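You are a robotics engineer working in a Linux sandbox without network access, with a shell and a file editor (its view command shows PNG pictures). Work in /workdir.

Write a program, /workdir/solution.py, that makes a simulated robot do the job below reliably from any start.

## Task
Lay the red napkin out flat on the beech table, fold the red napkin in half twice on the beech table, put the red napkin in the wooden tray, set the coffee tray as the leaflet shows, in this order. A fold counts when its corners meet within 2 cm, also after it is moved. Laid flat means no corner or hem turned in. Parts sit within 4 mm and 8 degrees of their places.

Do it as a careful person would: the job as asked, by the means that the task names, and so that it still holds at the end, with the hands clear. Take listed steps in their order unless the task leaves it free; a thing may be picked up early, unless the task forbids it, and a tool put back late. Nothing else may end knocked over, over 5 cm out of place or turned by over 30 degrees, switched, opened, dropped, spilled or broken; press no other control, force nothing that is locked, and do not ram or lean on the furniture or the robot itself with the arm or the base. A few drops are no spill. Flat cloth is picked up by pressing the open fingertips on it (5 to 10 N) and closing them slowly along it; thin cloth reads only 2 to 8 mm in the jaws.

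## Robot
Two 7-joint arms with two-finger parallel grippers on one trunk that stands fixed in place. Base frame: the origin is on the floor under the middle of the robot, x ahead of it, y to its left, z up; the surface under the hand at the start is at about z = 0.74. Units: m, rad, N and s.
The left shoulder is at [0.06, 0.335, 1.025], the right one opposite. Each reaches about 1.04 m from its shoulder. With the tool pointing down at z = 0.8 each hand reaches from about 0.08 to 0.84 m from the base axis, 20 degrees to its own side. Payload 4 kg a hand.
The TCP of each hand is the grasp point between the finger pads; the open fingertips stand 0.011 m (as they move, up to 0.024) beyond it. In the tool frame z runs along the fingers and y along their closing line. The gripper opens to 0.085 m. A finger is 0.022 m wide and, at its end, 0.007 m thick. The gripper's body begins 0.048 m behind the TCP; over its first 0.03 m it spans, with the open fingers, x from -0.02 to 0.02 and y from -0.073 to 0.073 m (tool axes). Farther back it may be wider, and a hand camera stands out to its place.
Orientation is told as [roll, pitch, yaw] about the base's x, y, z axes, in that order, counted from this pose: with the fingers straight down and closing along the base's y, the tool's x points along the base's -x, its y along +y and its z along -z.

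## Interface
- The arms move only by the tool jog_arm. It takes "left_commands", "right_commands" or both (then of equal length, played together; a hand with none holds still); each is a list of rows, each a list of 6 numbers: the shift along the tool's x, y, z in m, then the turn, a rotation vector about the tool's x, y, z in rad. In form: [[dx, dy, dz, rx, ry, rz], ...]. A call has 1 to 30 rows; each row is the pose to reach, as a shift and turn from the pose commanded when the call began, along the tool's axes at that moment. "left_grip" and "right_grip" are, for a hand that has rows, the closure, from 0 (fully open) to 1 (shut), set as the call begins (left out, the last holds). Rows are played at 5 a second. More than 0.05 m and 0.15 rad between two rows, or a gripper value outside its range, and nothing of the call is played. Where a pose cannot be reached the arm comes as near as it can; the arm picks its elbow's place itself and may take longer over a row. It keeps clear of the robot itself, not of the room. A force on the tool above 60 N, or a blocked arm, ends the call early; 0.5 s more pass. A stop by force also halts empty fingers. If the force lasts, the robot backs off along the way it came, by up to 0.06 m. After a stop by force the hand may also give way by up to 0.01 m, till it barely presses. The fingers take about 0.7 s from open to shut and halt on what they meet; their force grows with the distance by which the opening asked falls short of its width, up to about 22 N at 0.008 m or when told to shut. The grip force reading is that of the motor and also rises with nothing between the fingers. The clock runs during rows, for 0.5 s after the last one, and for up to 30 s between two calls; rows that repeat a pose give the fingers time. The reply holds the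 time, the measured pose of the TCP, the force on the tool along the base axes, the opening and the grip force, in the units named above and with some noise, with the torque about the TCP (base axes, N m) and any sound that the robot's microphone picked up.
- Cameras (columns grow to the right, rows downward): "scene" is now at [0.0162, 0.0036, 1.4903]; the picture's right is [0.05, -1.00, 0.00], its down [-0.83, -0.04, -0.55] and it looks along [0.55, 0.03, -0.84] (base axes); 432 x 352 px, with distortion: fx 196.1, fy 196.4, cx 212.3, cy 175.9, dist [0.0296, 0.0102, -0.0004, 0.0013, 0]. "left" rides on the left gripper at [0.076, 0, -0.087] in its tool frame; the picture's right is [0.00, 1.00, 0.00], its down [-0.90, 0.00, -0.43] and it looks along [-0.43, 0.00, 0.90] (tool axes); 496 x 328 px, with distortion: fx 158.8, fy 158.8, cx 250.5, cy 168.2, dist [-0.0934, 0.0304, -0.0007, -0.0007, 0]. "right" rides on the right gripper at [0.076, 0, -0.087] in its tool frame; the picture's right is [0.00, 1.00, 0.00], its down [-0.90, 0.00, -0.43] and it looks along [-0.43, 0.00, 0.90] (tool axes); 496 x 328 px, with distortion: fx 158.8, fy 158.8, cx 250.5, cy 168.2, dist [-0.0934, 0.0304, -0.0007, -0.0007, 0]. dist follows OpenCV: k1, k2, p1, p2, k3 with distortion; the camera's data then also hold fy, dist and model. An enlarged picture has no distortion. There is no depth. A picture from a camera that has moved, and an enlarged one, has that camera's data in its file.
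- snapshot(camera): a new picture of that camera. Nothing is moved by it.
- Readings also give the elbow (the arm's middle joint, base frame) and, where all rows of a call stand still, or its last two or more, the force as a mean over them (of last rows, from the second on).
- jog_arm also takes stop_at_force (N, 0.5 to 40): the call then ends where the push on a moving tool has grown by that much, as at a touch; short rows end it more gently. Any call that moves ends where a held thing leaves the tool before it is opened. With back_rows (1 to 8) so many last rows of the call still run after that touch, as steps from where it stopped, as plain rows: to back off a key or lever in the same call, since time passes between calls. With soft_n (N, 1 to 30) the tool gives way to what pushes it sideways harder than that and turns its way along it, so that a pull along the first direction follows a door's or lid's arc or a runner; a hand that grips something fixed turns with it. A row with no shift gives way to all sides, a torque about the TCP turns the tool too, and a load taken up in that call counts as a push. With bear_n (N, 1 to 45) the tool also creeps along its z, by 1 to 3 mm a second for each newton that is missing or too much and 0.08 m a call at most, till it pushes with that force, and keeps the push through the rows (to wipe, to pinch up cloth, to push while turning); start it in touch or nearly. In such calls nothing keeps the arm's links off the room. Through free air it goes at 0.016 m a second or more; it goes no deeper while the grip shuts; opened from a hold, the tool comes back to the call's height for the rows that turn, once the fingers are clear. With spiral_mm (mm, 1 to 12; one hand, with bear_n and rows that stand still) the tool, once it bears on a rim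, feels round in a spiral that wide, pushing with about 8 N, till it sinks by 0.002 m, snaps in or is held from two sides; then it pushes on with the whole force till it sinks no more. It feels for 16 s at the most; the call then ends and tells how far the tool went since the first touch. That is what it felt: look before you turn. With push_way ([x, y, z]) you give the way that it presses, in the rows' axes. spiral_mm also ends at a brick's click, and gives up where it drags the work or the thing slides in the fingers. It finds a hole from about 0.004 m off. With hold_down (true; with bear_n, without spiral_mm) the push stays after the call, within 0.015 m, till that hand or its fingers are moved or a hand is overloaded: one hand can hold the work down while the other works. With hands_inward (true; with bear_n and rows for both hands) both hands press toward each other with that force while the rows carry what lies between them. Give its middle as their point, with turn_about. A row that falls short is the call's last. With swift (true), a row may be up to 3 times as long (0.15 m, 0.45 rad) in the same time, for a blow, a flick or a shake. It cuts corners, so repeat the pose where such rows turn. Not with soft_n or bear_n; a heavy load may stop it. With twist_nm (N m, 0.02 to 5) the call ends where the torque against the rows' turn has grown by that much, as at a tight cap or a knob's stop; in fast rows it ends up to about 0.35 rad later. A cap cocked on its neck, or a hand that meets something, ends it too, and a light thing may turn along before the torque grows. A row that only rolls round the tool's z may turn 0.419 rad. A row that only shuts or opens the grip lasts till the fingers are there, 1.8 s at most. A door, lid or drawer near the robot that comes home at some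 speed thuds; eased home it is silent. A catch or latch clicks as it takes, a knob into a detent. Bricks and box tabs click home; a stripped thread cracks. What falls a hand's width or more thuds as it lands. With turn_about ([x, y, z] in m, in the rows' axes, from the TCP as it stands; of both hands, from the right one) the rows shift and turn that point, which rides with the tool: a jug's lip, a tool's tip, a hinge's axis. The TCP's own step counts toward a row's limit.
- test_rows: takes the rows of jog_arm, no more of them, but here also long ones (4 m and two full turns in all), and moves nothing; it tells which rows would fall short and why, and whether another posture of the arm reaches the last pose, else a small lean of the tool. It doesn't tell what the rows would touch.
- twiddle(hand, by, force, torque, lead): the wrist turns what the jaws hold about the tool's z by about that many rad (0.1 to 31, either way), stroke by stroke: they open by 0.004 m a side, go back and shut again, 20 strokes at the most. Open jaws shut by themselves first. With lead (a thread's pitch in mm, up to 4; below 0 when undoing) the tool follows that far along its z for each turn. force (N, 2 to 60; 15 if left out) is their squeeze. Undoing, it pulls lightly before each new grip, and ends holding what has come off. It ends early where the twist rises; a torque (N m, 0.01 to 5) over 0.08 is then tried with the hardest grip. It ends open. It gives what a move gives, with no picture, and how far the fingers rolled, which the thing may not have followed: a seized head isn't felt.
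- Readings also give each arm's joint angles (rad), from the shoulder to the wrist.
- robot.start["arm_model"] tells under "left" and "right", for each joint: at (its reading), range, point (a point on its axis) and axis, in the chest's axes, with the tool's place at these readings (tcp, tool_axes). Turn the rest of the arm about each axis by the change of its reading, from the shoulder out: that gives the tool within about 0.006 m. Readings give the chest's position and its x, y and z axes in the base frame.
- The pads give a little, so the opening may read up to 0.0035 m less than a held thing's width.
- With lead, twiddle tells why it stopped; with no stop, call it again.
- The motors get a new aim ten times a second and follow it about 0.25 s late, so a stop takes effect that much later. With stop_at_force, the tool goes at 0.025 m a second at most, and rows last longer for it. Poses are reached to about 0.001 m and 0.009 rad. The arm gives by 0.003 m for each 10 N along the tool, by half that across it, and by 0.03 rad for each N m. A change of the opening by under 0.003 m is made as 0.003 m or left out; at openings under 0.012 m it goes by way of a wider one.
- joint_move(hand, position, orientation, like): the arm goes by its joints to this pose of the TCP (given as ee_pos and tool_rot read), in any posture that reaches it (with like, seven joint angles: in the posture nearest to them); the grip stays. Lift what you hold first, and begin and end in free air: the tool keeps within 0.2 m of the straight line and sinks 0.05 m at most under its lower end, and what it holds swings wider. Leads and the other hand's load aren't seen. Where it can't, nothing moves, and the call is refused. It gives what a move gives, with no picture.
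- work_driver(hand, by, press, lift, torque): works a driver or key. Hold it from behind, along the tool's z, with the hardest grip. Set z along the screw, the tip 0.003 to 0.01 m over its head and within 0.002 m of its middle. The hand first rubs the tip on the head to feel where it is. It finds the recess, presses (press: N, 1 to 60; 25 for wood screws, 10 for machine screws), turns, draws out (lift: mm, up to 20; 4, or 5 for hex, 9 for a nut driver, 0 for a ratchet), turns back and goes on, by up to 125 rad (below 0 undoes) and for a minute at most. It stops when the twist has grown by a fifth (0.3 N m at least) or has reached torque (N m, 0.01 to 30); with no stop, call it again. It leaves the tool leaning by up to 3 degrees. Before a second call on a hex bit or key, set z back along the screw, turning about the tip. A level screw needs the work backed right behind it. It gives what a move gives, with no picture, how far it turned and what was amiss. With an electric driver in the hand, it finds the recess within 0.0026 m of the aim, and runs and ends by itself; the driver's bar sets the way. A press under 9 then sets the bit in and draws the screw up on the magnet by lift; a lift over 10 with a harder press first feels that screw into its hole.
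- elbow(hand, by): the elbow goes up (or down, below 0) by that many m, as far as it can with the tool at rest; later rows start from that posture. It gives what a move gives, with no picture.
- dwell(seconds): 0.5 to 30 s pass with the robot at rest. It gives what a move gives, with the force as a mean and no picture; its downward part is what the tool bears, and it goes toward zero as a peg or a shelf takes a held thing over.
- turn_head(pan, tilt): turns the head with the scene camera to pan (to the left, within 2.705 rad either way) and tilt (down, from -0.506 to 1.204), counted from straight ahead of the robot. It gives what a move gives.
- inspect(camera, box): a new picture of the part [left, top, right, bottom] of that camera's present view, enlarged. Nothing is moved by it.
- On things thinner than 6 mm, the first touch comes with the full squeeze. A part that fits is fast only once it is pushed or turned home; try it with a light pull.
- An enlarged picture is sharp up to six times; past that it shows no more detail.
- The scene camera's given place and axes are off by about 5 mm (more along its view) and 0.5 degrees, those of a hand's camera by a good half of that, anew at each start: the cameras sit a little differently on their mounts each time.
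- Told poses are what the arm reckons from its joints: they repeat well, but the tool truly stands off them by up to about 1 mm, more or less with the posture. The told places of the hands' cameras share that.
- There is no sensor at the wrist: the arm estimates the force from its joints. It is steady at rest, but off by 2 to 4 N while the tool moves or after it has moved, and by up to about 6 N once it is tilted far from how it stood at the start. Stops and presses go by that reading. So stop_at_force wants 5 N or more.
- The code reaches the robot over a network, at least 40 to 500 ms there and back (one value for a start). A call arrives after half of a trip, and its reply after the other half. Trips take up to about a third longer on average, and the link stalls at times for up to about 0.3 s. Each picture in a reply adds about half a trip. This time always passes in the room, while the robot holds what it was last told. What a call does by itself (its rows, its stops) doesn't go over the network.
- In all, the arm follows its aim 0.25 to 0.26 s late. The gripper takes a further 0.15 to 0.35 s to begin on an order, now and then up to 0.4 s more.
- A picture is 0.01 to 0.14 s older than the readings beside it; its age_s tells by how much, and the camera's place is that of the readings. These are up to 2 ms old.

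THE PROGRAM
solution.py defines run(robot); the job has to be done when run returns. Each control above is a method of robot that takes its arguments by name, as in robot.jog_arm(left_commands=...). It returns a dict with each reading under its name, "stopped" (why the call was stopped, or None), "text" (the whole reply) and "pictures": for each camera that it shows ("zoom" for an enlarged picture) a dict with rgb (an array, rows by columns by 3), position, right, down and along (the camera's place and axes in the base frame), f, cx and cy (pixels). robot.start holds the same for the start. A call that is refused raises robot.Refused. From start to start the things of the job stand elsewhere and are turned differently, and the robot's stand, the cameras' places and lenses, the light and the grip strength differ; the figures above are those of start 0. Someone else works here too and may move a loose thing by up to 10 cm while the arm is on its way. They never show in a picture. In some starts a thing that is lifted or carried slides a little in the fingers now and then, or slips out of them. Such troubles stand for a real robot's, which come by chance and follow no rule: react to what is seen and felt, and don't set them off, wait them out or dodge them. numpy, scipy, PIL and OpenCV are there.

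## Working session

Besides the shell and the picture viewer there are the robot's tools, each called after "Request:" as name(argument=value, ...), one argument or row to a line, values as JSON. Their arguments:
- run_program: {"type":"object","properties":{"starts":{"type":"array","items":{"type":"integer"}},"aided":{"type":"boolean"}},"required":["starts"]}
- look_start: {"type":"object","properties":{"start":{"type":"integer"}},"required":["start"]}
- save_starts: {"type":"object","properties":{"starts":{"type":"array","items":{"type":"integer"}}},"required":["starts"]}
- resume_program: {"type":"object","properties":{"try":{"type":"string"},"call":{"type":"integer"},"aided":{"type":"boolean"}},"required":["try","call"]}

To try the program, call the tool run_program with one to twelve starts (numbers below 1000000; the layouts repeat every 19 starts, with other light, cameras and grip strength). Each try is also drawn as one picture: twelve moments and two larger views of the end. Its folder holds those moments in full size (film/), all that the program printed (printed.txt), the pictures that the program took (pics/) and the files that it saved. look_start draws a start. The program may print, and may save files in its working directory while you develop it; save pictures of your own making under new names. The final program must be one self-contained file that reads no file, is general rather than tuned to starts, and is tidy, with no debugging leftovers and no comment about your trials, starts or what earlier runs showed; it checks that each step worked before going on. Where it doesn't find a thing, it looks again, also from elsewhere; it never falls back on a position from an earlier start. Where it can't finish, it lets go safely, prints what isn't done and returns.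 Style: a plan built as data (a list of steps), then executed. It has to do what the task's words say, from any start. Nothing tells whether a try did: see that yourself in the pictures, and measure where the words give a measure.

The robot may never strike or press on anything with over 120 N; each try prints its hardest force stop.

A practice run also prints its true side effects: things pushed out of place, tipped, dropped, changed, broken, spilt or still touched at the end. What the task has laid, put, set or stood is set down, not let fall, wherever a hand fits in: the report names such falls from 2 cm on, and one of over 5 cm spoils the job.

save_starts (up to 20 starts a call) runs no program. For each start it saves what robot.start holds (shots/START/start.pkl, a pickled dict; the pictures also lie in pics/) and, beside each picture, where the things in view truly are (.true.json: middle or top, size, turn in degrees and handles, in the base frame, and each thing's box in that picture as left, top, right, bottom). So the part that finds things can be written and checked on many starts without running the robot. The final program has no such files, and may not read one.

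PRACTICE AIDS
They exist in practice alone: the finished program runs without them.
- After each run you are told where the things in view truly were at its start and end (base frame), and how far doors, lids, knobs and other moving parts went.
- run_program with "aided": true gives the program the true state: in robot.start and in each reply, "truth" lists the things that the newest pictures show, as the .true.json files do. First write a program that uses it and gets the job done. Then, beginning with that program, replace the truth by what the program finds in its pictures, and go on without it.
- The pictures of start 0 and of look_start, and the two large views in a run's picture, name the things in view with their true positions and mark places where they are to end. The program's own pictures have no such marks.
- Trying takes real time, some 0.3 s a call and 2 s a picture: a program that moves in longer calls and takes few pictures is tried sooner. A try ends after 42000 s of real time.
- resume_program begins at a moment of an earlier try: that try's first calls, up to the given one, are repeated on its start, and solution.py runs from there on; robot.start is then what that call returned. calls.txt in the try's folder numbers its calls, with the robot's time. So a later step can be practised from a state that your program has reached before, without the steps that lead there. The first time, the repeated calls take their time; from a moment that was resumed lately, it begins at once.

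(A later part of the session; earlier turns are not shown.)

Request:
run_program(
  starts=[0],
  aided=true,
)

```text
start 0: the program ran to its end; ended at 9 s after 14 calls; force stops 0; side effects: none; picture: runs/002_start0/film.png
truly, at the start (base frame, m): red napkin middle [0.348, 0.021, 0.762], its own corners [[0.337, 0.018, 0.741], [0.433, 0.04, 0.741], [0.354, 0.007, 0.788], [0.227, 0.003, 0.741]], 21% lying open; beech table top [0.6, 0.03, 0.74], turned -90.0 degrees; wooden tray inside top [0.395, 0.237, 0.745], turned -120.0 degrees; copper coffee tray middle [0.305, -0.269, 0.745], turned -94.0 degrees; coffee saucer middle [0.54, -0.227, 0.754], turned -78.0 degrees; small water tumbler middle [0.441, -0.219, 0.78], turned -78.0 degrees; brass sweet dish middle [0.462, -0.298, 0.757], turned -78.0 degrees; lemon cologne bottle middle [0.493, -0.353, 0.784], turned -78.0 degrees; guest cup middle [0.577, -0.352, 0.772], turned -78.0 degrees; domed dish lid middle [0.486, -0.415, 0.767], turned -78.0 degrees; crockery tray middle [0.52, -0.305, 0.744], turned -78.0 degrees; wooden tray middle [0.395, 0.237, 0.754], turned -120.0 degrees; coffee tray leaflet middle [0.74, -0.052, 0.873], turned -82.0 degrees
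truly, at the end (base frame, m): red napkin middle [0.348, 0.021, 0.762], its own corners [[0.337, 0.018, 0.741], [0.433, 0.04, 0.741], [0.354, 0.007, 0.788], [0.227, 0.003, 0.741]], 21% lying open; beech table top [0.6, 0.03, 0.74], turned -90.0 degrees; wooden tray inside top [0.395, 0.237, 0.745], turned -120.0 degrees; copper coffee tray middle [0.305, -0.269, 0.745], turned -94.0 degrees; coffee saucer middle [0.54, -0.227, 0.754], turned -78.0 degrees; small water tumbler middle [0.441, -0.219, 0.78], turned -78.0 degrees; brass sweet dish middle [0.462, -0.298, 0.757], turned -78.0 degrees; lemon cologne bottle middle [0.493, -0.353, 0.784], turned -78.0 degrees; guest cup middle [0.577, -0.352, 0.772], turned -78.0 degrees; domed dish lid middle [0.486, -0.415, 0.767], turned -78.0 degrees; crockery tray middle [0.52, -0.305, 0.744], turned -78.0 degrees; wooden tray middle [0.395, 0.237, 0.754], turned -120.0 degrees; coffee tray leaflet middle [0.74, -0.052, 0.873], turned -82.0 degrees
go 7 8.5 2.2 None {'left': ([0.3997, 0.3501, 1.05], [-0.002, -0.002, -0.002], [0.2, -1.2, 0.0], 0.0851), 'right': ([0.3998, -0.4504, 1.0503], [0.002, -0.002, 0.0], [-1.4, 0.0, 1.2], 0.0851)} []
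time: 2.2
left_ee_pos: [0.3997, 0.3501, 1.05]
left_tool_rot: [-0.002, -0.002, -0.002]
left_contact_force: [0.2, -1.2, 0.0]
left_ft_torque: [0.1, 0.13, -0.08]
left_finger_gap: 0.0851
left_grasp_force: 0.2
left_joint angles: [-0.82, 0.162, -0.871, 1.733, 0.126, 1.306, 3.067]
left_elbow: [0.097, 0.381, 1.4409]
right_ee_pos: [0.3998, -0.4504, 1.0503]
right_tool_rot: [0.002, -0.002, 0.0]
right_contact_force: [-1.4, 0.0, 1.2]
right_ft_torque: [-0.2, -0.13, -0.05]
right_finger_gap: 0.0851
right_grasp_force: 0.0
right_joint angles: [-1.332, 0.536, -1.532, 1.67, 0.538, 1.464, 2.883]
right_elbow: [0.098, -0.5361, 1.39]
left joints allow a turn about the tool's z of: [0.0, -6.109]
right joints allow a turn about the tool's z of: [6.283, -0.698]
chest position: [-0.0, -0.0001, 1.0248]
chest axes: [[1.0, 0.0, 0.0], [0.0, 1.0, 0.0], [0.0, 0.0, 1.0]]
head pan, tilt: [0.051, 0.99]
1.7999060153961182 3.93 times; it has an f, cx and cy of its own {'position': array([0.0162, 0.0036, 1.4903]), 'right': array([ 0.0508, -0.9987,  0.    ]), 'down': array([-0.8349, -0.0424, -0.5487]), 'along': array([ 0.548 ,  0.0279, -0.836 ]), 'f': 770.1, 'cx': 127.7, 'cy': 391.9, 'age_s': 0.035} (349, 432, 3)
go 10 13.6 6.3 None {'left': ([0.4197, 0.0195, 0.9002], [0.0, 0.0, -0.002], [1.1, -0.4, 0.4], 0.0851), 'right': ([0.56, -0.3099, 0.9298], [0.0, 0.002, 0.0], [0.0, 0.9, 1.5], 0.0851)} []
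go 8 8.3 9.0 None {'left': ([0.4198, 0.3006, 1.0001], [-0.002, -0.002, -0.002], [0.0, -1.0, 0.3], 0.0851), 'right': ([0.3795, -0.27, 0.9003], [0.0, -0.002, 0.0], [0.3, 0.1, 0.7], 0.0851)} []
```

```bash
cd /workdir; ls; ls -R tries | head -80
```

```text
dev
pics
runs
shots
solution.py
start0ls: cannot access 'tries': No such file or directory
```

```bash
cd /workdir; ls -R runs | head -60; cat runs/002_start0/calls.txt; cat > dev/mont.py <<'E'
import sys,cv2,numpy as np,os
# mont.py out cols scale files...
out,cols,sc=sys.argv[1],int(sys.argv[2]),float(sys.argv[3])
ims=[]
for f in sys.argv[4:]:
    im=cv2.imread(f); im=cv2.resize(im,None,fx=sc,fy=sc,interpolation=cv2.INTER_CUBIC if sc>1 else cv2.INTER_AREA)
    cv2.putText(im,os.path.basename(f)[:-4][:24],(2,12),0,0.45,(0,255,0),1); ims.append(im)
H=max(i.shape[0] for i in ims);W=max(i.shape[1] for i in ims)
rows=(len(ims)+cols-1)//cols
M=np.zeros((rows*H,cols*W,3),np.uint8)
for k,i in enumerate(ims):
    r,c=divmod(k,cols); M[r*H:r*H+i.shape[0],c*W:c*W+i.shape[1]]=i
cv2.imwrite(out,M)
E
python3 dev/mont.py /tmp/m0.png 2 2 $(ls runs/002_start0/pics/*zoom*.png | sed -n 2,5p); python3 dev/mont.py /tmp/m1.png 3 1.3 $(ls runs/002_start0/pics/*zoom*.png | sed -n 6,11p)
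```

```text
runs:
002_start0

runs/002_start0:
calls.txt
film
film.png
pics
printed.txt
solution.py

runs/002_start0/film:
00_0s.png
01_0s.png
02_0s.png
03_6s.png
04_6s.png
05_6s.png
06_6s.png
07_6s.png
08_6s.png
09_9s.png
10_9s.png
11_9s.png

runs/002_start0/pics:
000_left.json
000_left.png
000_right.json
000_right.png
000_scene.json
000_scene.png
002_zoom.json
002_zoom.png
003_zoom.json
003_zoom.png
004_zoom.json
004_zoom.png
005_zoom.json
005_zoom.png
006_zoom.json
006_zoom.png
007_zoom.json
007_zoom.png
008_zoom.json
008_zoom.png
009_zoom.json
009_zoom.png
012_zoom.json
012_zoom.png
013_zoom.json
013_zoom.png
015_zoom.json
015_zoom.png
1 2.2 s jog_arm
2 2.3 s inspect
3 2.5 s inspect
4 2.6 s inspect
5 2.8 s inspect
6 2.9 s inspect
7 3.1 s inspect
8 3.2 s inspect
9 3.4 s inspect
10 6.3 s jog_arm
11 6.4 s inspect
12 6.5 s inspect
13 9.0 s jog_arm
14 9.1 s inspect
```

View /tmp/m0.png

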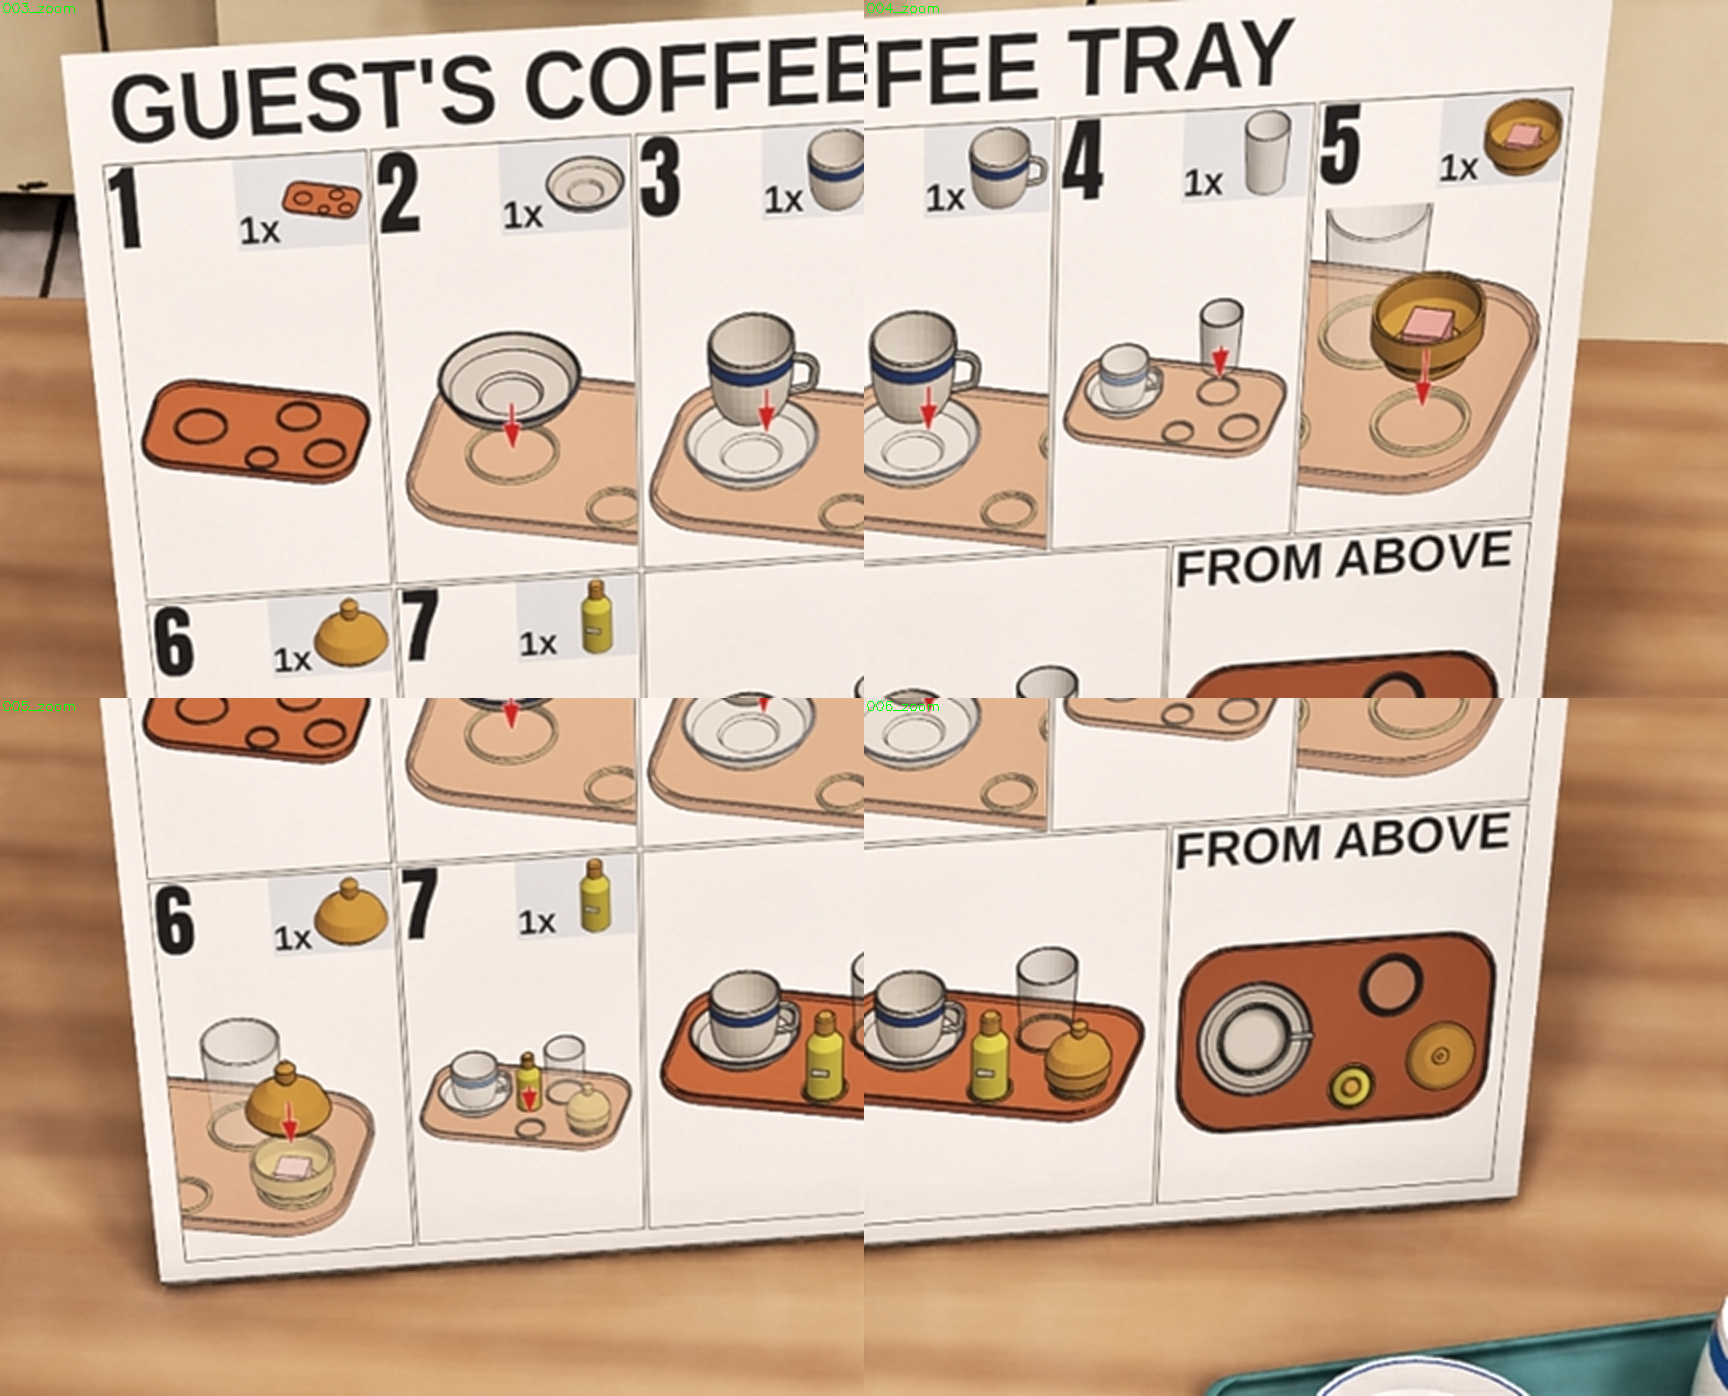

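View /tmp/m1.png

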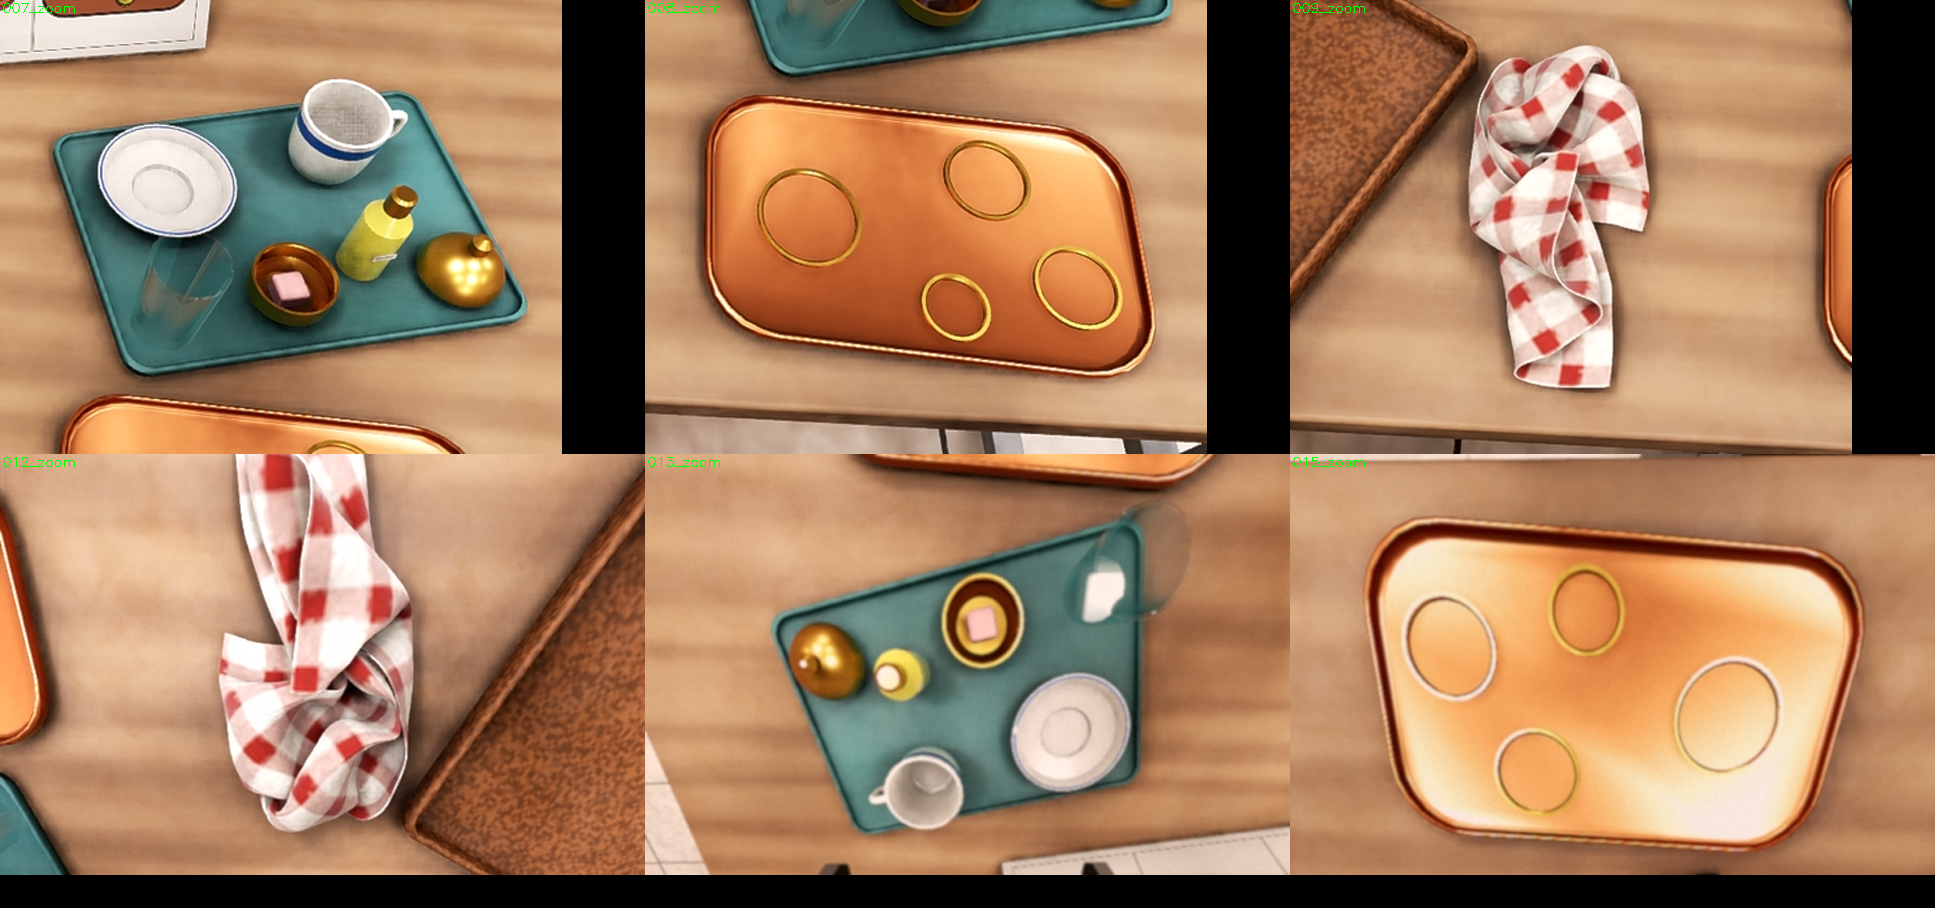

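```bash
cd /workdir; cat > dev/base.py <<'E'
import numpy as np, cv2, time, pickle
from scipy.spatial.transform import Rotation as Rot
R0 = np.diag([-1.0, 1.0, -1.0])
HANDS=('left','right')
def rot_of(rpy): return Rot.from_euler('xyz', rpy).as_matrix() @ R0
def down(yaw=0.0, pitch=0.0, roll=0.0): return rot_of([roll, pitch, yaw])
def V(*a): return np.array(a,float)
def G(gap): return float(np.clip(1-gap/0.085,0,1))
class Bot:
    def __init__(s, robot):
        s.r = robot; s.last = robot.start
        if 'left_ee_pos' not in s.last: s.last=robot.dwell(seconds=0.5)
        s.cmd = {h: s.pose(h) for h in HANDS}
    def pose(s,h): return np.array(s.last[h+'_ee_pos']), rot_of(s.last[h+'_tool_rot'])
    def go(s, step=0.045, ang=0.14, grips={}, hold=0, opts={}, **goals):
        """goals: hand -> pose or list of poses (same count for both)"""
        goals={h:(g if isinstance(g,list) else [g]) for h,g in goals.items()}
        if opts.get('swift'): step*=2.5; ang*=2.5
        m=len(next(iter(goals.values())))
        prev={h:s.cmd[h] for h in goals}; path={h:[] for h in goals}
        for k in range(m):
            n=1; dd={}
            for h in goals:
                p,R=goals[h][k]; p0,Rr=prev[h]
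                p=p0 if p is None else np.array(p,float); R=Rr if R is None else R
                w=Rot.from_matrix(Rr.T@R).as_rotvec(); dd[h]=(p0,Rr,p-p0,w); prev[h]=(p,R)
                n=max(n,int(np.ceil(np.linalg.norm(p-p0)/step)),int(np.ceil(np.linalg.norm(w)/ang)))
            for h,(p0,Rr,d,w) in dd.items():
                path[h]+=[(p0+d*(i+1)/n,Rr@Rot.from_rotvec(w*(i+1)/n).as_matrix()) for i in range(n)]
        for h in goals: path[h]+=[path[h][-1]]*hold
        N=len(path[h]); t=time.time(); i=0
        while i<N:
            j=min(N,i+30)
            for h in goals:
                for k in range(i,j):
                    if Rot.from_matrix(s.cmd[h][1].T@path[h][k][1]).magnitude()>3.0: j=k; break
            kw={}
            for h in goals:
                p0,Rr=s.cmd[h]
                kw[h+'_commands']=[[float(x) for x in np.r_[Rr.T@(p-p0),Rot.from_matrix(Rr.T@R).as_rotvec()]] for p,R in path[h][i:j]]
                if h in grips and i==0: kw[h+'_grip']=G(grips[h])
            s.last=s.r.jog_arm(**kw,**opts)
            for h in goals:
                s.cmd[h]=path[h][j-1]
                p,R=s.pose(h)
                if s.last['stopped'] or 'bear_n' in opts or np.linalg.norm(p-s.cmd[h][0])>0.004: s.cmd[h]=(p,R)
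            i=j
            if s.last['stopped']: break
        print('go',N,'real',round(time.time()-t,1),'t',s.last['time'],s.last['stopped'],*[(h[0],s.last[h+'_ee_pos'],s.last[h+'_tool_rot'],'F',s.last[h+'_contact_force'],'gap',s.last[h+'_finger_gap'],s.last[h+'_grasp_force'],'j7',s.last[h+'_joint angles'][6]) for h in goals])
        ex=[l for l in s.last['text'].split('\n') if not l.startswith(('left_','right_','time','chest','head','left joints','right joints'))]
        if ex: print('    ',ex)
        return s.last
    def stay(s,hands,n=1,**kw): return s.go(hold=n-1,**{h:(None,None) for h in hands},**kw)
    def zoom(s,cam,c,half,ref=None):
        """look at point c, half = half width in m"""
        P=s.cam(cam); d=np.array(c)-P['position']; z=d@P['along']
        u=P['cx']+P['f']*(d@P['right'])/z; v=P['cy']+P['f']*(d@P['down'])/z; r=P['f']*half/z
        H,W=(352,432) if cam=='scene' else (328,496)
        box=[int(max(0,u-r)),int(max(0,v-r*H/W)),int(min(W,u+r)),int(min(H,v+r*H/W))]
        o=s.r.inspect(camera=cam,box=box); s.show(o); return o
    def cam(s,cam):
        if cam=='scene':
            if not hasattr(s,'sc'): s.sc=(s.r.start.get('pictures',{}).get('scene') or s.r.snapshot(camera='scene')['pictures']['scene'])
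            return s.sc
        p,R=s.pose(cam)
        return dict(position=p+R@V(.076,0,-.087),right=R@V(0,1,0),down=R@V(-.903,0,-.43),along=R@V(-.43,0,.903),f=158.8,cx=250.5,cy=168.2)
    def snap(s,cam):
        o=s.r.snapshot(camera=cam); s.show(o)
        if cam=='scene': s.sc=o['pictures']['scene']
        return o
    def show(s,o):
        n=thing(o,'red napkin')
        if n: s.nap=n; print('   napkin',n['own_corners'],'open',n['lies_open'],'top',n['top_z'], {k:v for k,v in n.items() if k not in('name','centre','corners','top_z','own_corners','lies_open','box')})
def thing(o,name):
    t=o.get('truth') or []
    if isinstance(t,dict): t=t.get('things',[])
    for x in t:
        if x['name']==name: return x
E
cat dev/base.py > solution.py; cat >> solution.py <<'E'
def run(robot):
    b=Bot(robot); b.show(robot.start)
    c=np.array(b.nap['own_corners']); ctr=np.array(b.nap['centre'])
    p=c[3].copy(); d=ctr-p; d[2]=0; d/=np.linalg.norm(d); p+=d*0.015
    b.go(left=(V(p[0],p[1],0.90),down(0.3)), right=(V(0.40,-0.45,1.05),down()),grips={'left':0.05})
    b.zoom('left',p,0.08)
    b.go(left=(V(p[0],p[1],0.775),None))
    b.stay(['left'],8,opts=dict(bear_n=7))
    b.snap('left')
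    b.stay(['left'],6,opts=dict(bear_n=7),grips={'left':0.0})
    b.snap('left')
    b.go(left=[(V(p[0]+0.03,p[1],0.9),None),(V(0.38,0.0,1.25),None)],right=[(None,None),(V(0.38,-0.30,1.0),down(np.pi/2,0)@Rot.from_rotvec([0,0,0]).as_matrix() if False else down(0,0,1.3))])
    b.snap('scene'); b.snap('right'); b.snap('left')
    b.zoom('right',V(0.38,0,1.02),0.3)
    b.stay(['left'],5)
    b.zoom('scene',V(0.38,0,1.02),0.25)
E
```

```text
(no output)
```

Request:
run_program(
  starts=[0,2,6,11],
  aided=true,
)

```text
start 0: the program ran to its end; ended at 17 s after 14 calls; force stops 0; side effects: guest napkin is still touched; picture: runs/003_start0/film.png
truly, at the start (base frame, m): red napkin middle [0.348, 0.021, 0.762], its own corners [[0.337, 0.018, 0.741], [0.433, 0.04, 0.741], [0.354, 0.007, 0.788], [0.227, 0.003, 0.741]], 21% lying open; beech table top [0.6, 0.03, 0.74], turned -90.0 degrees; wooden tray inside top [0.395, 0.237, 0.745], turned -120.0 degrees; copper coffee tray middle [0.305, -0.269, 0.745], turned -94.0 degrees; coffee saucer middle [0.54, -0.227, 0.754], turned -78.0 degrees; small water tumbler middle [0.441, -0.219, 0.78], turned -78.0 degrees; brass sweet dish middle [0.462, -0.298, 0.757], turned -78.0 degrees; lemon cologne bottle middle [0.493, -0.353, 0.784], turned -78.0 degrees; guest cup middle [0.577, -0.352, 0.772], turned -78.0 degrees; domed dish lid middle [0.486, -0.415, 0.767], turned -78.0 degrees; crockery tray middle [0.52, -0.305, 0.744], turned -78.0 degrees; wooden tray middle [0.395, 0.237, 0.754], turned -120.0 degrees; coffee tray leaflet middle [0.74, -0.052, 0.873], turned -82.0 degrees
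truly, at the end (base frame, m): red napkin middle [0.41, 0.014, 1.108], its own corners [[0.367, -0.019, 1.007], [0.444, 0.054, 0.943], [0.36, -0.009, 1.134], [0.371, 0.003, 1.2]], 14% lying open; beech table top [0.6, 0.03, 0.74], turned -90.0 degrees; wooden tray inside top [0.395, 0.237, 0.745], turned -120.0 degrees; copper coffee tray middle [0.305, -0.269, 0.745], turned -94.0 degrees; coffee saucer middle [0.54, -0.227, 0.754], turned -78.0 degrees; small water tumbler middle [0.441, -0.219, 0.78], turned -78.0 degrees; brass sweet dish middle [0.462, -0.298, 0.757], turned -78.0 degrees; lemon cologne bottle middle [0.493, -0.353, 0.784], turned -78.0 degrees; guest cup middle [0.577, -0.352, 0.772], turned -78.0 degrees; domed dish lid middle [0.486, -0.415, 0.767], turned -78.0 degrees; crockery tray middle [0.52, -0.305, 0.744], turned -78.0 degrees
   napkin [[0.337, 0.018, 0.741], [0.433, 0.04, 0.741], [0.354, 0.007, 0.788], [0.227, 0.003, 0.741]] open 0.21 top 0.807 {}
go 8 real 10.3 t 2.9 None ('l', [0.2422, 0.0049, 0.9002], [-0.004, 0.002, 0.296], 'F', [0.4, -0.3, 0.8], 'gap', 0.0505, 0.1, 'j7', 1.417) ('r', [0.4, -0.4496, 1.0502], [0.0, 0.0, 0.0], 'F', [-0.4, 1.0, 0.5], 'gap', 0.0851, 0.0, 'j7', 2.908)
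   napkin [[0.337, 0.018, 0.741], [0.433, 0.04, 0.741], [0.354, 0.007, 0.788], [0.227, 0.003, 0.741]] open 0.21 top 0.807 {}
go 3 real 8.7 t 4.5 None ('l', [0.2414, 0.0056, 0.7757], [-0.002, 0.002, 0.298], 'F', [0.1, 1.0, 0.9], 'gap', 0.0505, 0.1, 'j7', 1.185)
go 8 real 23.7 t 6.7 None ('l', [0.2413, 0.0054, 0.7634], [-0.003, 0.0, 0.297], 'F', [1.2, -0.1, 0.8], 'gap', 0.0505, 0.1, 'j7', 1.161)
   napkin [[0.337, 0.018, 0.741], [0.433, 0.04, 0.741], [0.344, 0.005, 0.779], [0.227, 0.02, 0.741]] open 0.22 top 0.799 {}
go 6 real 39.3 t 9.5 None ('l', [0.2415, 0.0046, 0.7659], [0.0, 0.003, 0.3], 'F', [-0.6, 0.7, 5.1], 'gap', 0.003, 9.9, 'j7', 1.169)
   napkin [[0.336, 0.018, 0.741], [0.433, 0.04, 0.741], [0.338, 0.003, 0.783], [0.238, 0.008, 0.74]] open 0.2 top 0.804 {}
go 14 real 68.9 t 14.1 None ('l', [0.3759, 0.0005, 1.2394], [-0.002, 0.003, 0.3], 'F', [0.1, -0.5, -1.4], 'gap', 0.0027, 8.1, 'j7', 1.906) ('r', [0.3795, -0.2996, 0.9993], [1.298, 0.004, 0.001], 'F', [1.2, -0.6, 0.4], 'gap', 0.0851, 0.1, 'j7', 2.744)
     ['left hand out of reach, approached as far as the arm can: row 14 (row 14: joint 6 at its end (1 is at the shoulder); short by 0.009 m and 0.0 rad)']
   napkin [[0.367, -0.02, 1.007], [0.439, 0.055, 0.942], [0.36, -0.01, 1.134], [0.371, 0.003, 1.2]] open 0.14 top 1.246 {}
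   napkin [[0.368, -0.022, 1.007], [0.444, 0.051, 0.942], [0.359, -0.009, 1.134], [0.371, 0.003, 1.2]] open 0.14 top 1.246 {}
   napkin [[0.367, -0.017, 1.007], [0.446, 0.054, 0.943], [0.359, -0.008, 1.134], [0.371, 0.003, 1.2]] open 0.14 top 1.246 {}
   napkin [[0.367, -0.016, 1.006], [0.442, 0.056, 0.943], [0.36, -0.008, 1.134], [0.371, 0.003, 1.2]] open 0.14 top 1.246 {}
go 5 real 21.2 t 16.5 None ('l', [0.3759, 0.0005, 1.2394], [-0.002, 0.003, 0.3], 'F', [0.0, -0.6, -1.4], 'gap', 0.0027, 8.5, 'j7', 1.906)
   napkin [[0.367, -0.018, 1.007], [0.443, 0.054, 0.943], [0.36, -0.009, 1.134], [0.371, 0.003, 1.2]] open 0.14 top 1.246 {}

start 2: the program ran to its end; ended at 17 s after 14 calls; force stops 0; side effects: guest napkin is still touched; picture: runs/003_start2/film.png
truly, at the start (base frame, m): red napkin middle [0.491, -0.089, 0.761], its own corners [[0.479, -0.089, 0.74], [0.573, -0.099, 0.746], [0.446, -0.112, 0.765], [0.361, -0.079, 0.741]], 21% lying open; beech table top [0.6, -0.07, 0.74], turned -90.0 degrees; wooden tray inside top [0.385, 0.294, 0.745], turned -91.0 degrees; copper coffee tray middle [0.302, -0.441, 0.745], turned -90.0 degrees; coffee saucer middle [0.54, -0.327, 0.754], turned -78.0 degrees; small water tumbler middle [0.441, -0.319, 0.78], turned -78.0 degrees; brass sweet dish middle [0.462, -0.398, 0.757], turned -78.0 degrees; lemon cologne bottle middle [0.493, -0.453, 0.784], turned -78.0 degrees; guest cup middle [0.577, -0.452, 0.772], turned -78.0 degrees; domed dish lid middle [0.486, -0.515, 0.767], turned -78.0 degrees; crockery tray middle [0.52, -0.405, 0.744], turned -78.0 degrees; coffee tray leaflet middle [0.657, -0.023, 0.873], turned -86.0 degrees; wooden tray middle [0.385, 0.294, 0.754],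 turned -91.0 degrees
truly, at the end (base frame, m): red napkin middle [0.409, 0.001, 1.033], its own corners [[0.382, 0.042, 0.969], [0.438, -0.021, 0.842], [0.385, 0.0, 0.96], [0.372, -0.008, 1.208]], 15% lying open; beech table top [0.6, -0.07, 0.74], turned -90.0 degrees; wooden tray inside top [0.385, 0.294, 0.745], turned -91.0 degrees; copper coffee tray middle [0.302, -0.441, 0.745], turned -90.0 degrees; coffee saucer middle [0.54, -0.327, 0.754], turned -78.0 degrees; small water tumbler middle [0.441, -0.319, 0.78], turned -78.0 degrees; brass sweet dish middle [0.462, -0.398, 0.757], turned -78.0 degrees; lemon cologne bottle middle [0.493, -0.453, 0.784], turned -78.0 degrees; guest cup middle [0.577, -0.452, 0.772], turned -78.0 degrees; domed dish lid middle [0.486, -0.515, 0.767], turned -78.0 degrees; crockery tray middle [0.52, -0.405, 0.744], turned -78.0 degrees; coffee tray leaflet middle [0.657, -0.023, 0.873], turned -86.0 degrees
   napkin [[0.479, -0.089, 0.74], [0.573, -0.099, 0.746], [0.446, -0.112, 0.765], [0.361, -0.079, 0.741]] open 0.21 top 0.798 {}
go 7 real 8.9 t 2.0 None ('l', [0.3756, -0.0805, 0.8995], [0.001, 0.0, 0.304], 'F', [0.9, -0.5, -0.6], 'gap', 0.0504, 0.0, 'j7', 1.602) ('r', [0.4001, -0.4499, 1.05], [0.002, -0.002, 0.0], 'F', [-0.2, -1.2, -0.9], 'gap', 0.0853, 0.1, 'j7', 2.71)
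   napkin [[0.479, -0.089, 0.74], [0.573, -0.099, 0.746], [0.446, -0.112, 0.765], [0.361, -0.079, 0.741]] open 0.21 top 0.798 {}
go 3 real 5.0 t 3.7 None ('l', [0.3763, -0.0804, 0.7743], [-0.001, 0.0, 0.3], 'F', [-0.4, -1.5, -0.1], 'gap', 0.0504, 0.0, 'j7', 1.517)
go 8 real 19.9 t 6.1 None ('l', [0.3759, -0.08, 0.762], [0.002, -0.002, 0.302], 'F', [0.0, -0.3, 6.2], 'gap', 0.0508, 1.9, 'j7', 1.504)
   napkin [[0.479, -0.089, 0.74], [0.573, -0.099, 0.746], [0.446, -0.112, 0.765], [0.361, -0.079, 0.741]] open 0.21 top 0.798 {}
go 6 real 36.9 t 9.2 None ('l', [0.3764, -0.0802, 0.7653], [0.005, -0.004, 0.304], 'F', [0.1, 1.0, 6.8], 'gap', 0.0014, 37.1, 'j7', 1.506)
   napkin [[0.479, -0.088, 0.741], [0.573, -0.099, 0.746], [0.447, -0.116, 0.763], [0.362, -0.086, 0.74]] open 0.2 top 0.797 {}
go 14 real 57.7 t 13.7 None ('l', [0.3816, 0.0018, 1.2383], [0.0, -0.002, 0.303], 'F', [0.5, -0.8, -1.1], 'gap', 0.0014, 37.0, 'j7', 1.934) ('r', [0.38, -0.3001, 0.9998], [1.304, -0.003, 0.003], 'F', [0.4, -0.6, -0.6], 'gap', 0.0853, 0.1, 'j7', 2.758)
     ['left hand out of reach, approached as far as the arm can: row 14 (row 14: joint 6 at its end (1 is at the shoulder); short by 0.007 m and 0.0 rad)']
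   napkin [[0.378, 0.041, 0.969], [0.425, -0.013, 0.842], [0.385, 0.019, 0.959], [0.372, -0.008, 1.208]] open 0.15 top 1.225 {}
   napkin [[0.387, 0.049, 0.97], [0.465, -0.027, 0.845], [0.388, -0.014, 0.962], [0.372, -0.008, 1.208]] open 0.15 top 1.225 {}
   napkin [[0.373, 0.04, 0.969], [0.431, -0.027, 0.842], [0.38, -0.013, 0.962], [0.372, -0.008, 1.208]] open 0.15 top 1.225 {}
   napkin [[0.381, 0.039, 0.969], [0.432, -0.013, 0.842], [0.388, 0.007, 0.959], [0.372, -0.008, 1.208]] open 0.15 top 1.225 {}
go 5 real 18.7 t 16.8 None ('l', [0.3817, 0.0018, 1.238], [0.0, 0.0, 0.303], 'F', [0.7, -0.9, -1.2], 'gap', 0.0014, 37.2, 'j7', 1.932)
   napkin [[0.38, 0.04, 0.969], [0.437, -0.023, 0.842], [0.386, -0.002, 0.96], [0.372, -0.008, 1.208]] open 0.15 top 1.225 {}

start 6: the program ran to its end; ended at 23 s after 14 calls; force stops 0; side effects: guest napkin is still touched; picture: runs/003_start6/film.png
truly, at the start (base frame, m): red napkin middle [0.428, -0.045, 0.756], its own corners [[0.427, -0.021, 0.74], [0.536, -0.038, 0.743], [0.394, -0.109, 0.743], [0.315, 0.027, 0.741]], 23% lying open; beech table top [0.6, -0.02, 0.74], turned -90.0 degrees; wooden tray inside top [0.405, 0.304, 0.745], turned -89.0 degrees; copper coffee tray middle [0.306, -0.285, 0.745], turned -86.0 degrees; coffee saucer middle [0.54, -0.277, 0.754], turned -78.0 degrees; small water tumbler middle [0.441, -0.269, 0.78], turned -78.0 degrees; brass sweet dish middle [0.462, -0.348, 0.757], turned -78.0 degrees; lemon cologne bottle middle [0.493, -0.403, 0.784], turned -78.0 degrees; guest cup middle [0.577, -0.402, 0.772], turned -78.0 degrees; domed dish lid middle [0.486, -0.465, 0.767], turned -78.0 degrees; crockery tray middle [0.52, -0.355, 0.744], turned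 -78.0 degrees; wooden tray middle [0.405, 0.304, 0.754], turned -89.0 degrees; coffee tray leaflet middle [0.713, 0.02, 0.873], turned -90.0 degrees
truly, at the end (base frame, m): red napkin middle [0.398, 0.003, 1.077], its own corners [[0.418, -0.023, 0.939], [0.436, -0.014, 0.915], [0.32, 0.044, 1.101], [0.35, -0.01, 1.14]], 12% lying open; beech table top [0.6, -0.02, 0.74], turned -90.0 degrees; wooden tray inside top [0.405, 0.304, 0.745], turned -89.0 degrees; copper coffee tray middle [0.306, -0.285, 0.745], turned -86.0 degrees; coffee saucer middle [0.54, -0.277, 0.754], turned -78.0 degrees; small water tumbler middle [0.441, -0.269, 0.78], turned -78.0 degrees; brass sweet dish middle [0.462, -0.348, 0.757], turned -78.0 degrees; lemon cologne bottle middle [0.493, -0.403, 0.784], turned -78.0 degrees; guest cup middle [0.577, -0.402, 0.772], turned -78.0 degrees; domed dish lid middle [0.486, -0.465, 0.767], turned -78.0 degrees; crockery tray middle [0.52, -0.355, 0.744], turned -78.0 degrees
   napkin [[0.427, -0.021, 0.74], [0.536, -0.038, 0.743], [0.394, -0.109, 0.743], [0.315, 0.027, 0.741]] open 0.23 top 0.784 {}
go 7 real 7.8 t 2.3 None ('l', [0.3269, 0.0192, 0.9001], [0.004, 0.0, 0.3], 'F', [-0.2, 1.2, 1.0], 'gap', 0.0505, 0.0, 'j7', 1.66) ('r', [0.3995, -0.45, 1.0501], [0.0, -0.002, 0.0], 'F', [-0.8, 1.0, -0.1], 'gap', 0.0853, 0.1, 'j7', -2.571)
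   napkin [[0.427, -0.021, 0.74], [0.536, -0.038, 0.743], [0.394, -0.109, 0.743], [0.315, 0.027, 0.741]] open 0.23 top 0.784 {}
go 3 real 11.1 t 4.2 None ('l', [0.3271, 0.0194, 0.775], [0.005, 0.002, 0.299], 'F', [-1.4, 0.7, 1.0], 'gap', 0.0505, 0.1, 'j7', 1.499)
go 8 real 28.2 t 6.6 None ('l', [0.327, 0.0187, 0.7658], [0.002, 0.0, 0.299], 'F', [-0.8, 0.8, 1.2], 'gap', 0.0505, 0.8, 'j7', 1.484)
   napkin [[0.427, -0.021, 0.74], [0.536, -0.038, 0.743], [0.376, -0.107, 0.743], [0.311, 0.024, 0.742]] open 0.22 top 0.785 {}
go 6 real 117.7 t 13.8 None ('l', [0.3272, 0.0188, 0.7663], [-0.005, 0.0, 0.298], 'F', [-0.8, 2.8, 7.4], 'gap', 0.0032, 7.1, 'j7', 1.48)
   napkin [[0.424, -0.019, 0.74], [0.537, -0.045, 0.746], [0.361, -0.101, 0.743], [0.315, 0.03, 0.74]] open 0.22 top 0.786 {}
go 14 real 58.7 t 18.5 None ('l', [0.3807, -0.0014, 1.239], [0.002, -0.002, 0.3], 'F', [-0.6, 1.1, 0.1], 'gap', 0.0027, 6.1, 'j7', 1.957) ('r', [0.3799, -0.3, 1.0004], [1.302, 0.002, -0.001], 'F', [-1.9, 0.6, 0.2], 'gap', 0.0853, 0.0, 'j7', -1.759)
     ['left hand out of reach, approached as far as the arm can: row 14 (row 14: joint 6 at its end (1 is at the shoulder); short by 0.009 m and 0.0 rad)']
   napkin [[0.414, -0.018, 0.938], [0.436, -0.01, 0.915], [0.318, 0.043, 1.101], [0.347, -0.006, 1.142]] open 0.13 top 1.228 {}
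   napkin [[0.42, -0.027, 0.94], [0.438, -0.017, 0.916], [0.32, 0.045, 1.102], [0.348, -0.007, 1.141]] open 0.12 top 1.228 {}
   napkin [[0.417, -0.02, 0.939], [0.434, -0.01, 0.915], [0.318, 0.043, 1.101], [0.35, -0.011, 1.14]] open 0.12 top 1.228 {}
   napkin [[0.419, -0.025, 0.939], [0.438, -0.016, 0.916], [0.322, 0.045, 1.101], [0.35, -0.011, 1.14]] open 0.12 top 1.228 {}
go 5 real 23.4 t 22.1 None ('l', [0.3809, -0.0013, 1.2389], [0.004, -0.002, 0.3], 'F', [-0.6, 1.2, 0.1], 'gap', 0.0027, 6.2, 'j7', 1.957)
   napkin [[0.418, -0.022, 0.939], [0.436, -0.013, 0.915], [0.32, 0.044, 1.101], [0.35, -0.01, 1.14]] open 0.12 top 1.228 {}

start 11: the program ran to its end; ended at 15 s after 14 calls; force stops 0; side effects: guest napkin is still touched; picture: runs/003_start11/film.png
truly, at the start (base frame, m): red napkin middle [0.459, -0.019, 0.762], its own corners [[0.443, -0.025, 0.741], [0.546, -0.038, 0.741], [0.467, -0.051, 0.786], [0.35, 0.019, 0.741]], 18% lying open; beech table top [0.6, 0.03, 0.74], turned -90.0 degrees; wooden tray inside top [0.405, 0.384, 0.745], turned -89.0 degrees; copper coffee tray middle [0.302, -0.274, 0.745], turned -89.0 degrees; coffee saucer middle [0.54, -0.227, 0.754], turned -78.0 degrees; small water tumbler middle [0.441, -0.219, 0.78], turned -78.0 degrees; brass sweet dish middle [0.462, -0.298, 0.757], turned -78.0 degrees; lemon cologne bottle middle [0.493, -0.353, 0.784], turned -78.0 degrees; guest cup middle [0.609, -0.355, 0.772], turned 36.0 degrees; domed dish lid middle [0.486, -0.415, 0.767], turned -78.0 degrees; crockery tray middle [0.52, -0.305, 0.744], turned -78.0 degrees; coffee tray leaflet middle [0.675, 0.103, 0.873], turned -94.0 degrees; wooden tray middle [0.405, 0.384, 0.754],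 turned -89.0 degrees
truly, at the end (base frame, m): red napkin middle [0.396, -0.003, 1.073], its own corners [[0.397, -0.037, 0.947], [0.405, -0.039, 0.914], [0.338, 0.026, 1.059], [0.341, 0.024, 1.139]], 11% lying open; beech table top [0.6, 0.03, 0.74], turned -90.0 degrees; wooden tray inside top [0.405, 0.384, 0.745], turned -89.0 degrees; copper coffee tray middle [0.302, -0.274, 0.745], turned -89.0 degrees; coffee saucer middle [0.54, -0.227, 0.754], turned -78.0 degrees; small water tumbler middle [0.441, -0.219, 0.78], turned -78.0 degrees; brass sweet dish middle [0.462, -0.298, 0.757], turned -78.0 degrees; lemon cologne bottle middle [0.493, -0.353, 0.784], turned -78.0 degrees; guest cup middle [0.609, -0.355, 0.772], turned 36.0 degrees; domed dish lid middle [0.486, -0.415, 0.767], turned -78.0 degrees; crockery tray middle [0.52, -0.305, 0.744], turned -78.0 degrees
   napkin [[0.443, -0.025, 0.741], [0.546, -0.038, 0.741], [0.467, -0.051, 0.786], [0.35, 0.019, 0.741]] open 0.18 top 0.803 {}
go 6 real 11.8 t 2.5 None ('l', [0.3649, 0.0143, 0.9009], [-0.002, 0.001, 0.302], 'F', [-1.9, -0.5, 0.6], 'gap', 0.0504, 0.0, 'j7', 1.733) ('r', [0.3998, -0.4503, 1.0506], [0.0, -0.002, -0.002], 'F', [-0.4, -0.2, 1.3], 'gap', 0.0853, 0.1, 'j7', 2.786)
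   napkin [[0.443, -0.025, 0.741], [0.546, -0.038, 0.741], [0.467, -0.051, 0.786], [0.35, 0.019, 0.741]] open 0.18 top 0.803 {}
go 3 real 13.8 t 4.6 None ('l', [0.3647, 0.0149, 0.7755], [-0.002, 0.001, 0.302], 'F', [-1.4, -0.7, -0.2], 'gap', 0.0504, 0.1, 'j7', 1.597)
go 8 real 28.5 t 7.0 None ('l', [0.3655, 0.0128, 0.7618], [-0.012, -0.003, 0.3], 'F', [-1.1, -0.9, 6.8], 'gap', 0.0508, 2.1, 'j7', 1.576)
   napkin [[0.443, -0.026, 0.741], [0.546, -0.038, 0.741], [0.433, -0.06, 0.755], [0.349, 0.013, 0.741]] open 0.18 top 0.799 {}
go 6 real 36.0 t 9.4 None ('l', [0.3663, 0.012, 0.7659], [-0.014, -0.004, 0.297], 'F', [-0.6, -1.9, 7.6], 'gap', 0.0104, 42.6, 'j7', 1.583)
   napkin [[0.443, -0.025, 0.741], [0.546, -0.038, 0.741], [0.425, -0.049, 0.753], [0.347, 0.023, 0.741]] open 0.19 top 0.798 {}
go 14 real 46.9 t 13.2 None ('l', [0.3817, -0.0038, 1.2366], [0.0, -0.002, 0.297], 'F', [-0.9, -1.7, -0.1], 'gap', 0.0101, 43.0, 'j7', 1.925) ('r', [0.3796, -0.2999, 1.0008], [1.299, 0.002, -0.003], 'F', [-1.7, -0.9, 1.8], 'gap', 0.0853, 0.0, 'j7', 2.77)
     ['left hand out of reach, approached as far as the arm can: row 14 (row 14: joint 6 at its end (1 is at the shoulder); short by 0.009 m and 0.0 rad)']
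   napkin [[0.402, -0.038, 0.948], [0.411, -0.04, 0.915], [0.336, 0.026, 1.06], [0.34, 0.023, 1.139]] open 0.11 top 1.231 {}
   napkin [[0.401, -0.033, 0.947], [0.409, -0.033, 0.914], [0.336, 0.025, 1.059], [0.34, 0.023, 1.139]] open 0.11 top 1.231 {}
   napkin [[0.399, -0.03, 0.947], [0.407, -0.029, 0.913], [0.337, 0.026, 1.059], [0.34, 0.023, 1.139]] open 0.11 top 1.231 {}
   napkin [[0.398, -0.03, 0.946], [0.406, -0.03, 0.913], [0.337, 0.027, 1.06], [0.34, 0.024, 1.139]] open 0.11 top 1.231 {}
go 5 real 14.5 t 15.3 None ('l', [0.3819, -0.0037, 1.2363], [0.0, -0.002, 0.297], 'F', [-1.1, -1.6, 0.0], 'gap', 0.0101, 43.0, 'j7', 1.925)
   napkin [[0.397, -0.037, 0.947], [0.406, -0.04, 0.914], [0.338, 0.026, 1.059], [0.341, 0.023, 1.139]] open 0.11 top 1.231 {}
```

```bash
cd /workdir; ls -l --time-style=full-iso runs; ls runs/003*/pics
```

```text
total 20
drwxr-xr-x 4 agent agent 4096 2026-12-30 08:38:13.706590822 +0000 002_start0
drwxr-xr-x 4 agent agent 4096 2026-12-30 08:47:20.990610825 +0000 003_start0
drwxr-xr-x 4 agent agent 4096 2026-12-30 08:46:48.998609656 +0000 003_start11
drwxr-xr-x 4 agent agent 4096 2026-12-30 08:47:09.578610408 +0000 003_start2
drwxr-xr-x 4 agent agent 4096 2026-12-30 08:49:02.634614540 +0000 003_start6
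runs/003_start0/pics:
000_left.json
000_left.png
000_right.json
000_right.png
000_scene.json
000_scene.png
002_zoom.json
002_zoom.png
006_left.json
006_left.png
008_left.json
008_left.png
011_scene.json
011_scene.png
012_right.json
012_right.png
013_left.json
013_left.png
014_zoom.json
014_zoom.png
016_zoom.json
016_zoom.png

runs/003_start11/pics:
000_left.json
000_left.png
000_right.json
000_right.png
000_scene.json
000_scene.png
002_zoom.json
002_zoom.png
006_left.json
006_left.png
008_left.json
008_left.png
011_scene.json
011_scene.png
012_right.json
012_right.png
013_left.json
013_left.png
014_zoom.json
014_zoom.png
016_zoom.json
016_zoom.png

runs/003_start2/pics:
000_left.json
000_left.png
000_right.json
000_right.png
000_scene.json
000_scene.png
002_zoom.json
002_zoom.png
006_left.json
006_left.png
008_left.json
008_left.png
011_scene.json
011_scene.png
012_right.json
012_right.png
013_left.json
013_left.png
014_zoom.json
014_zoom.png
016_zoom.json
016_zoom.png

runs/003_start6/pics:
000_left.json
000_left.png
000_right.json
000_right.png
000_scene.json
000_scene.png
002_zoom.json
002_zoom.png
006_left.json
006_left.png
009_left.json
009_left.png
011_scene.json
011_scene.png
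012_right.json
012_right.png
013_left.json
013_left.png
014_zoom.json
014_zoom.png
016_zoom.json
016_zoom.png
```

```bash
cd /workdir; python3 dev/mont.py /tmp/m0.png 4 1 runs/003_start{0,2,6,11}/pics/002_zoom.png runs/003_start{0,2,6,11}/pics/00[89]_left.png runs/003_start{0,2,6,11}/pics/012_right.png runs/003_start{0,2,6,11}/pics/016_zoom.png
```

```text
(no output)
```

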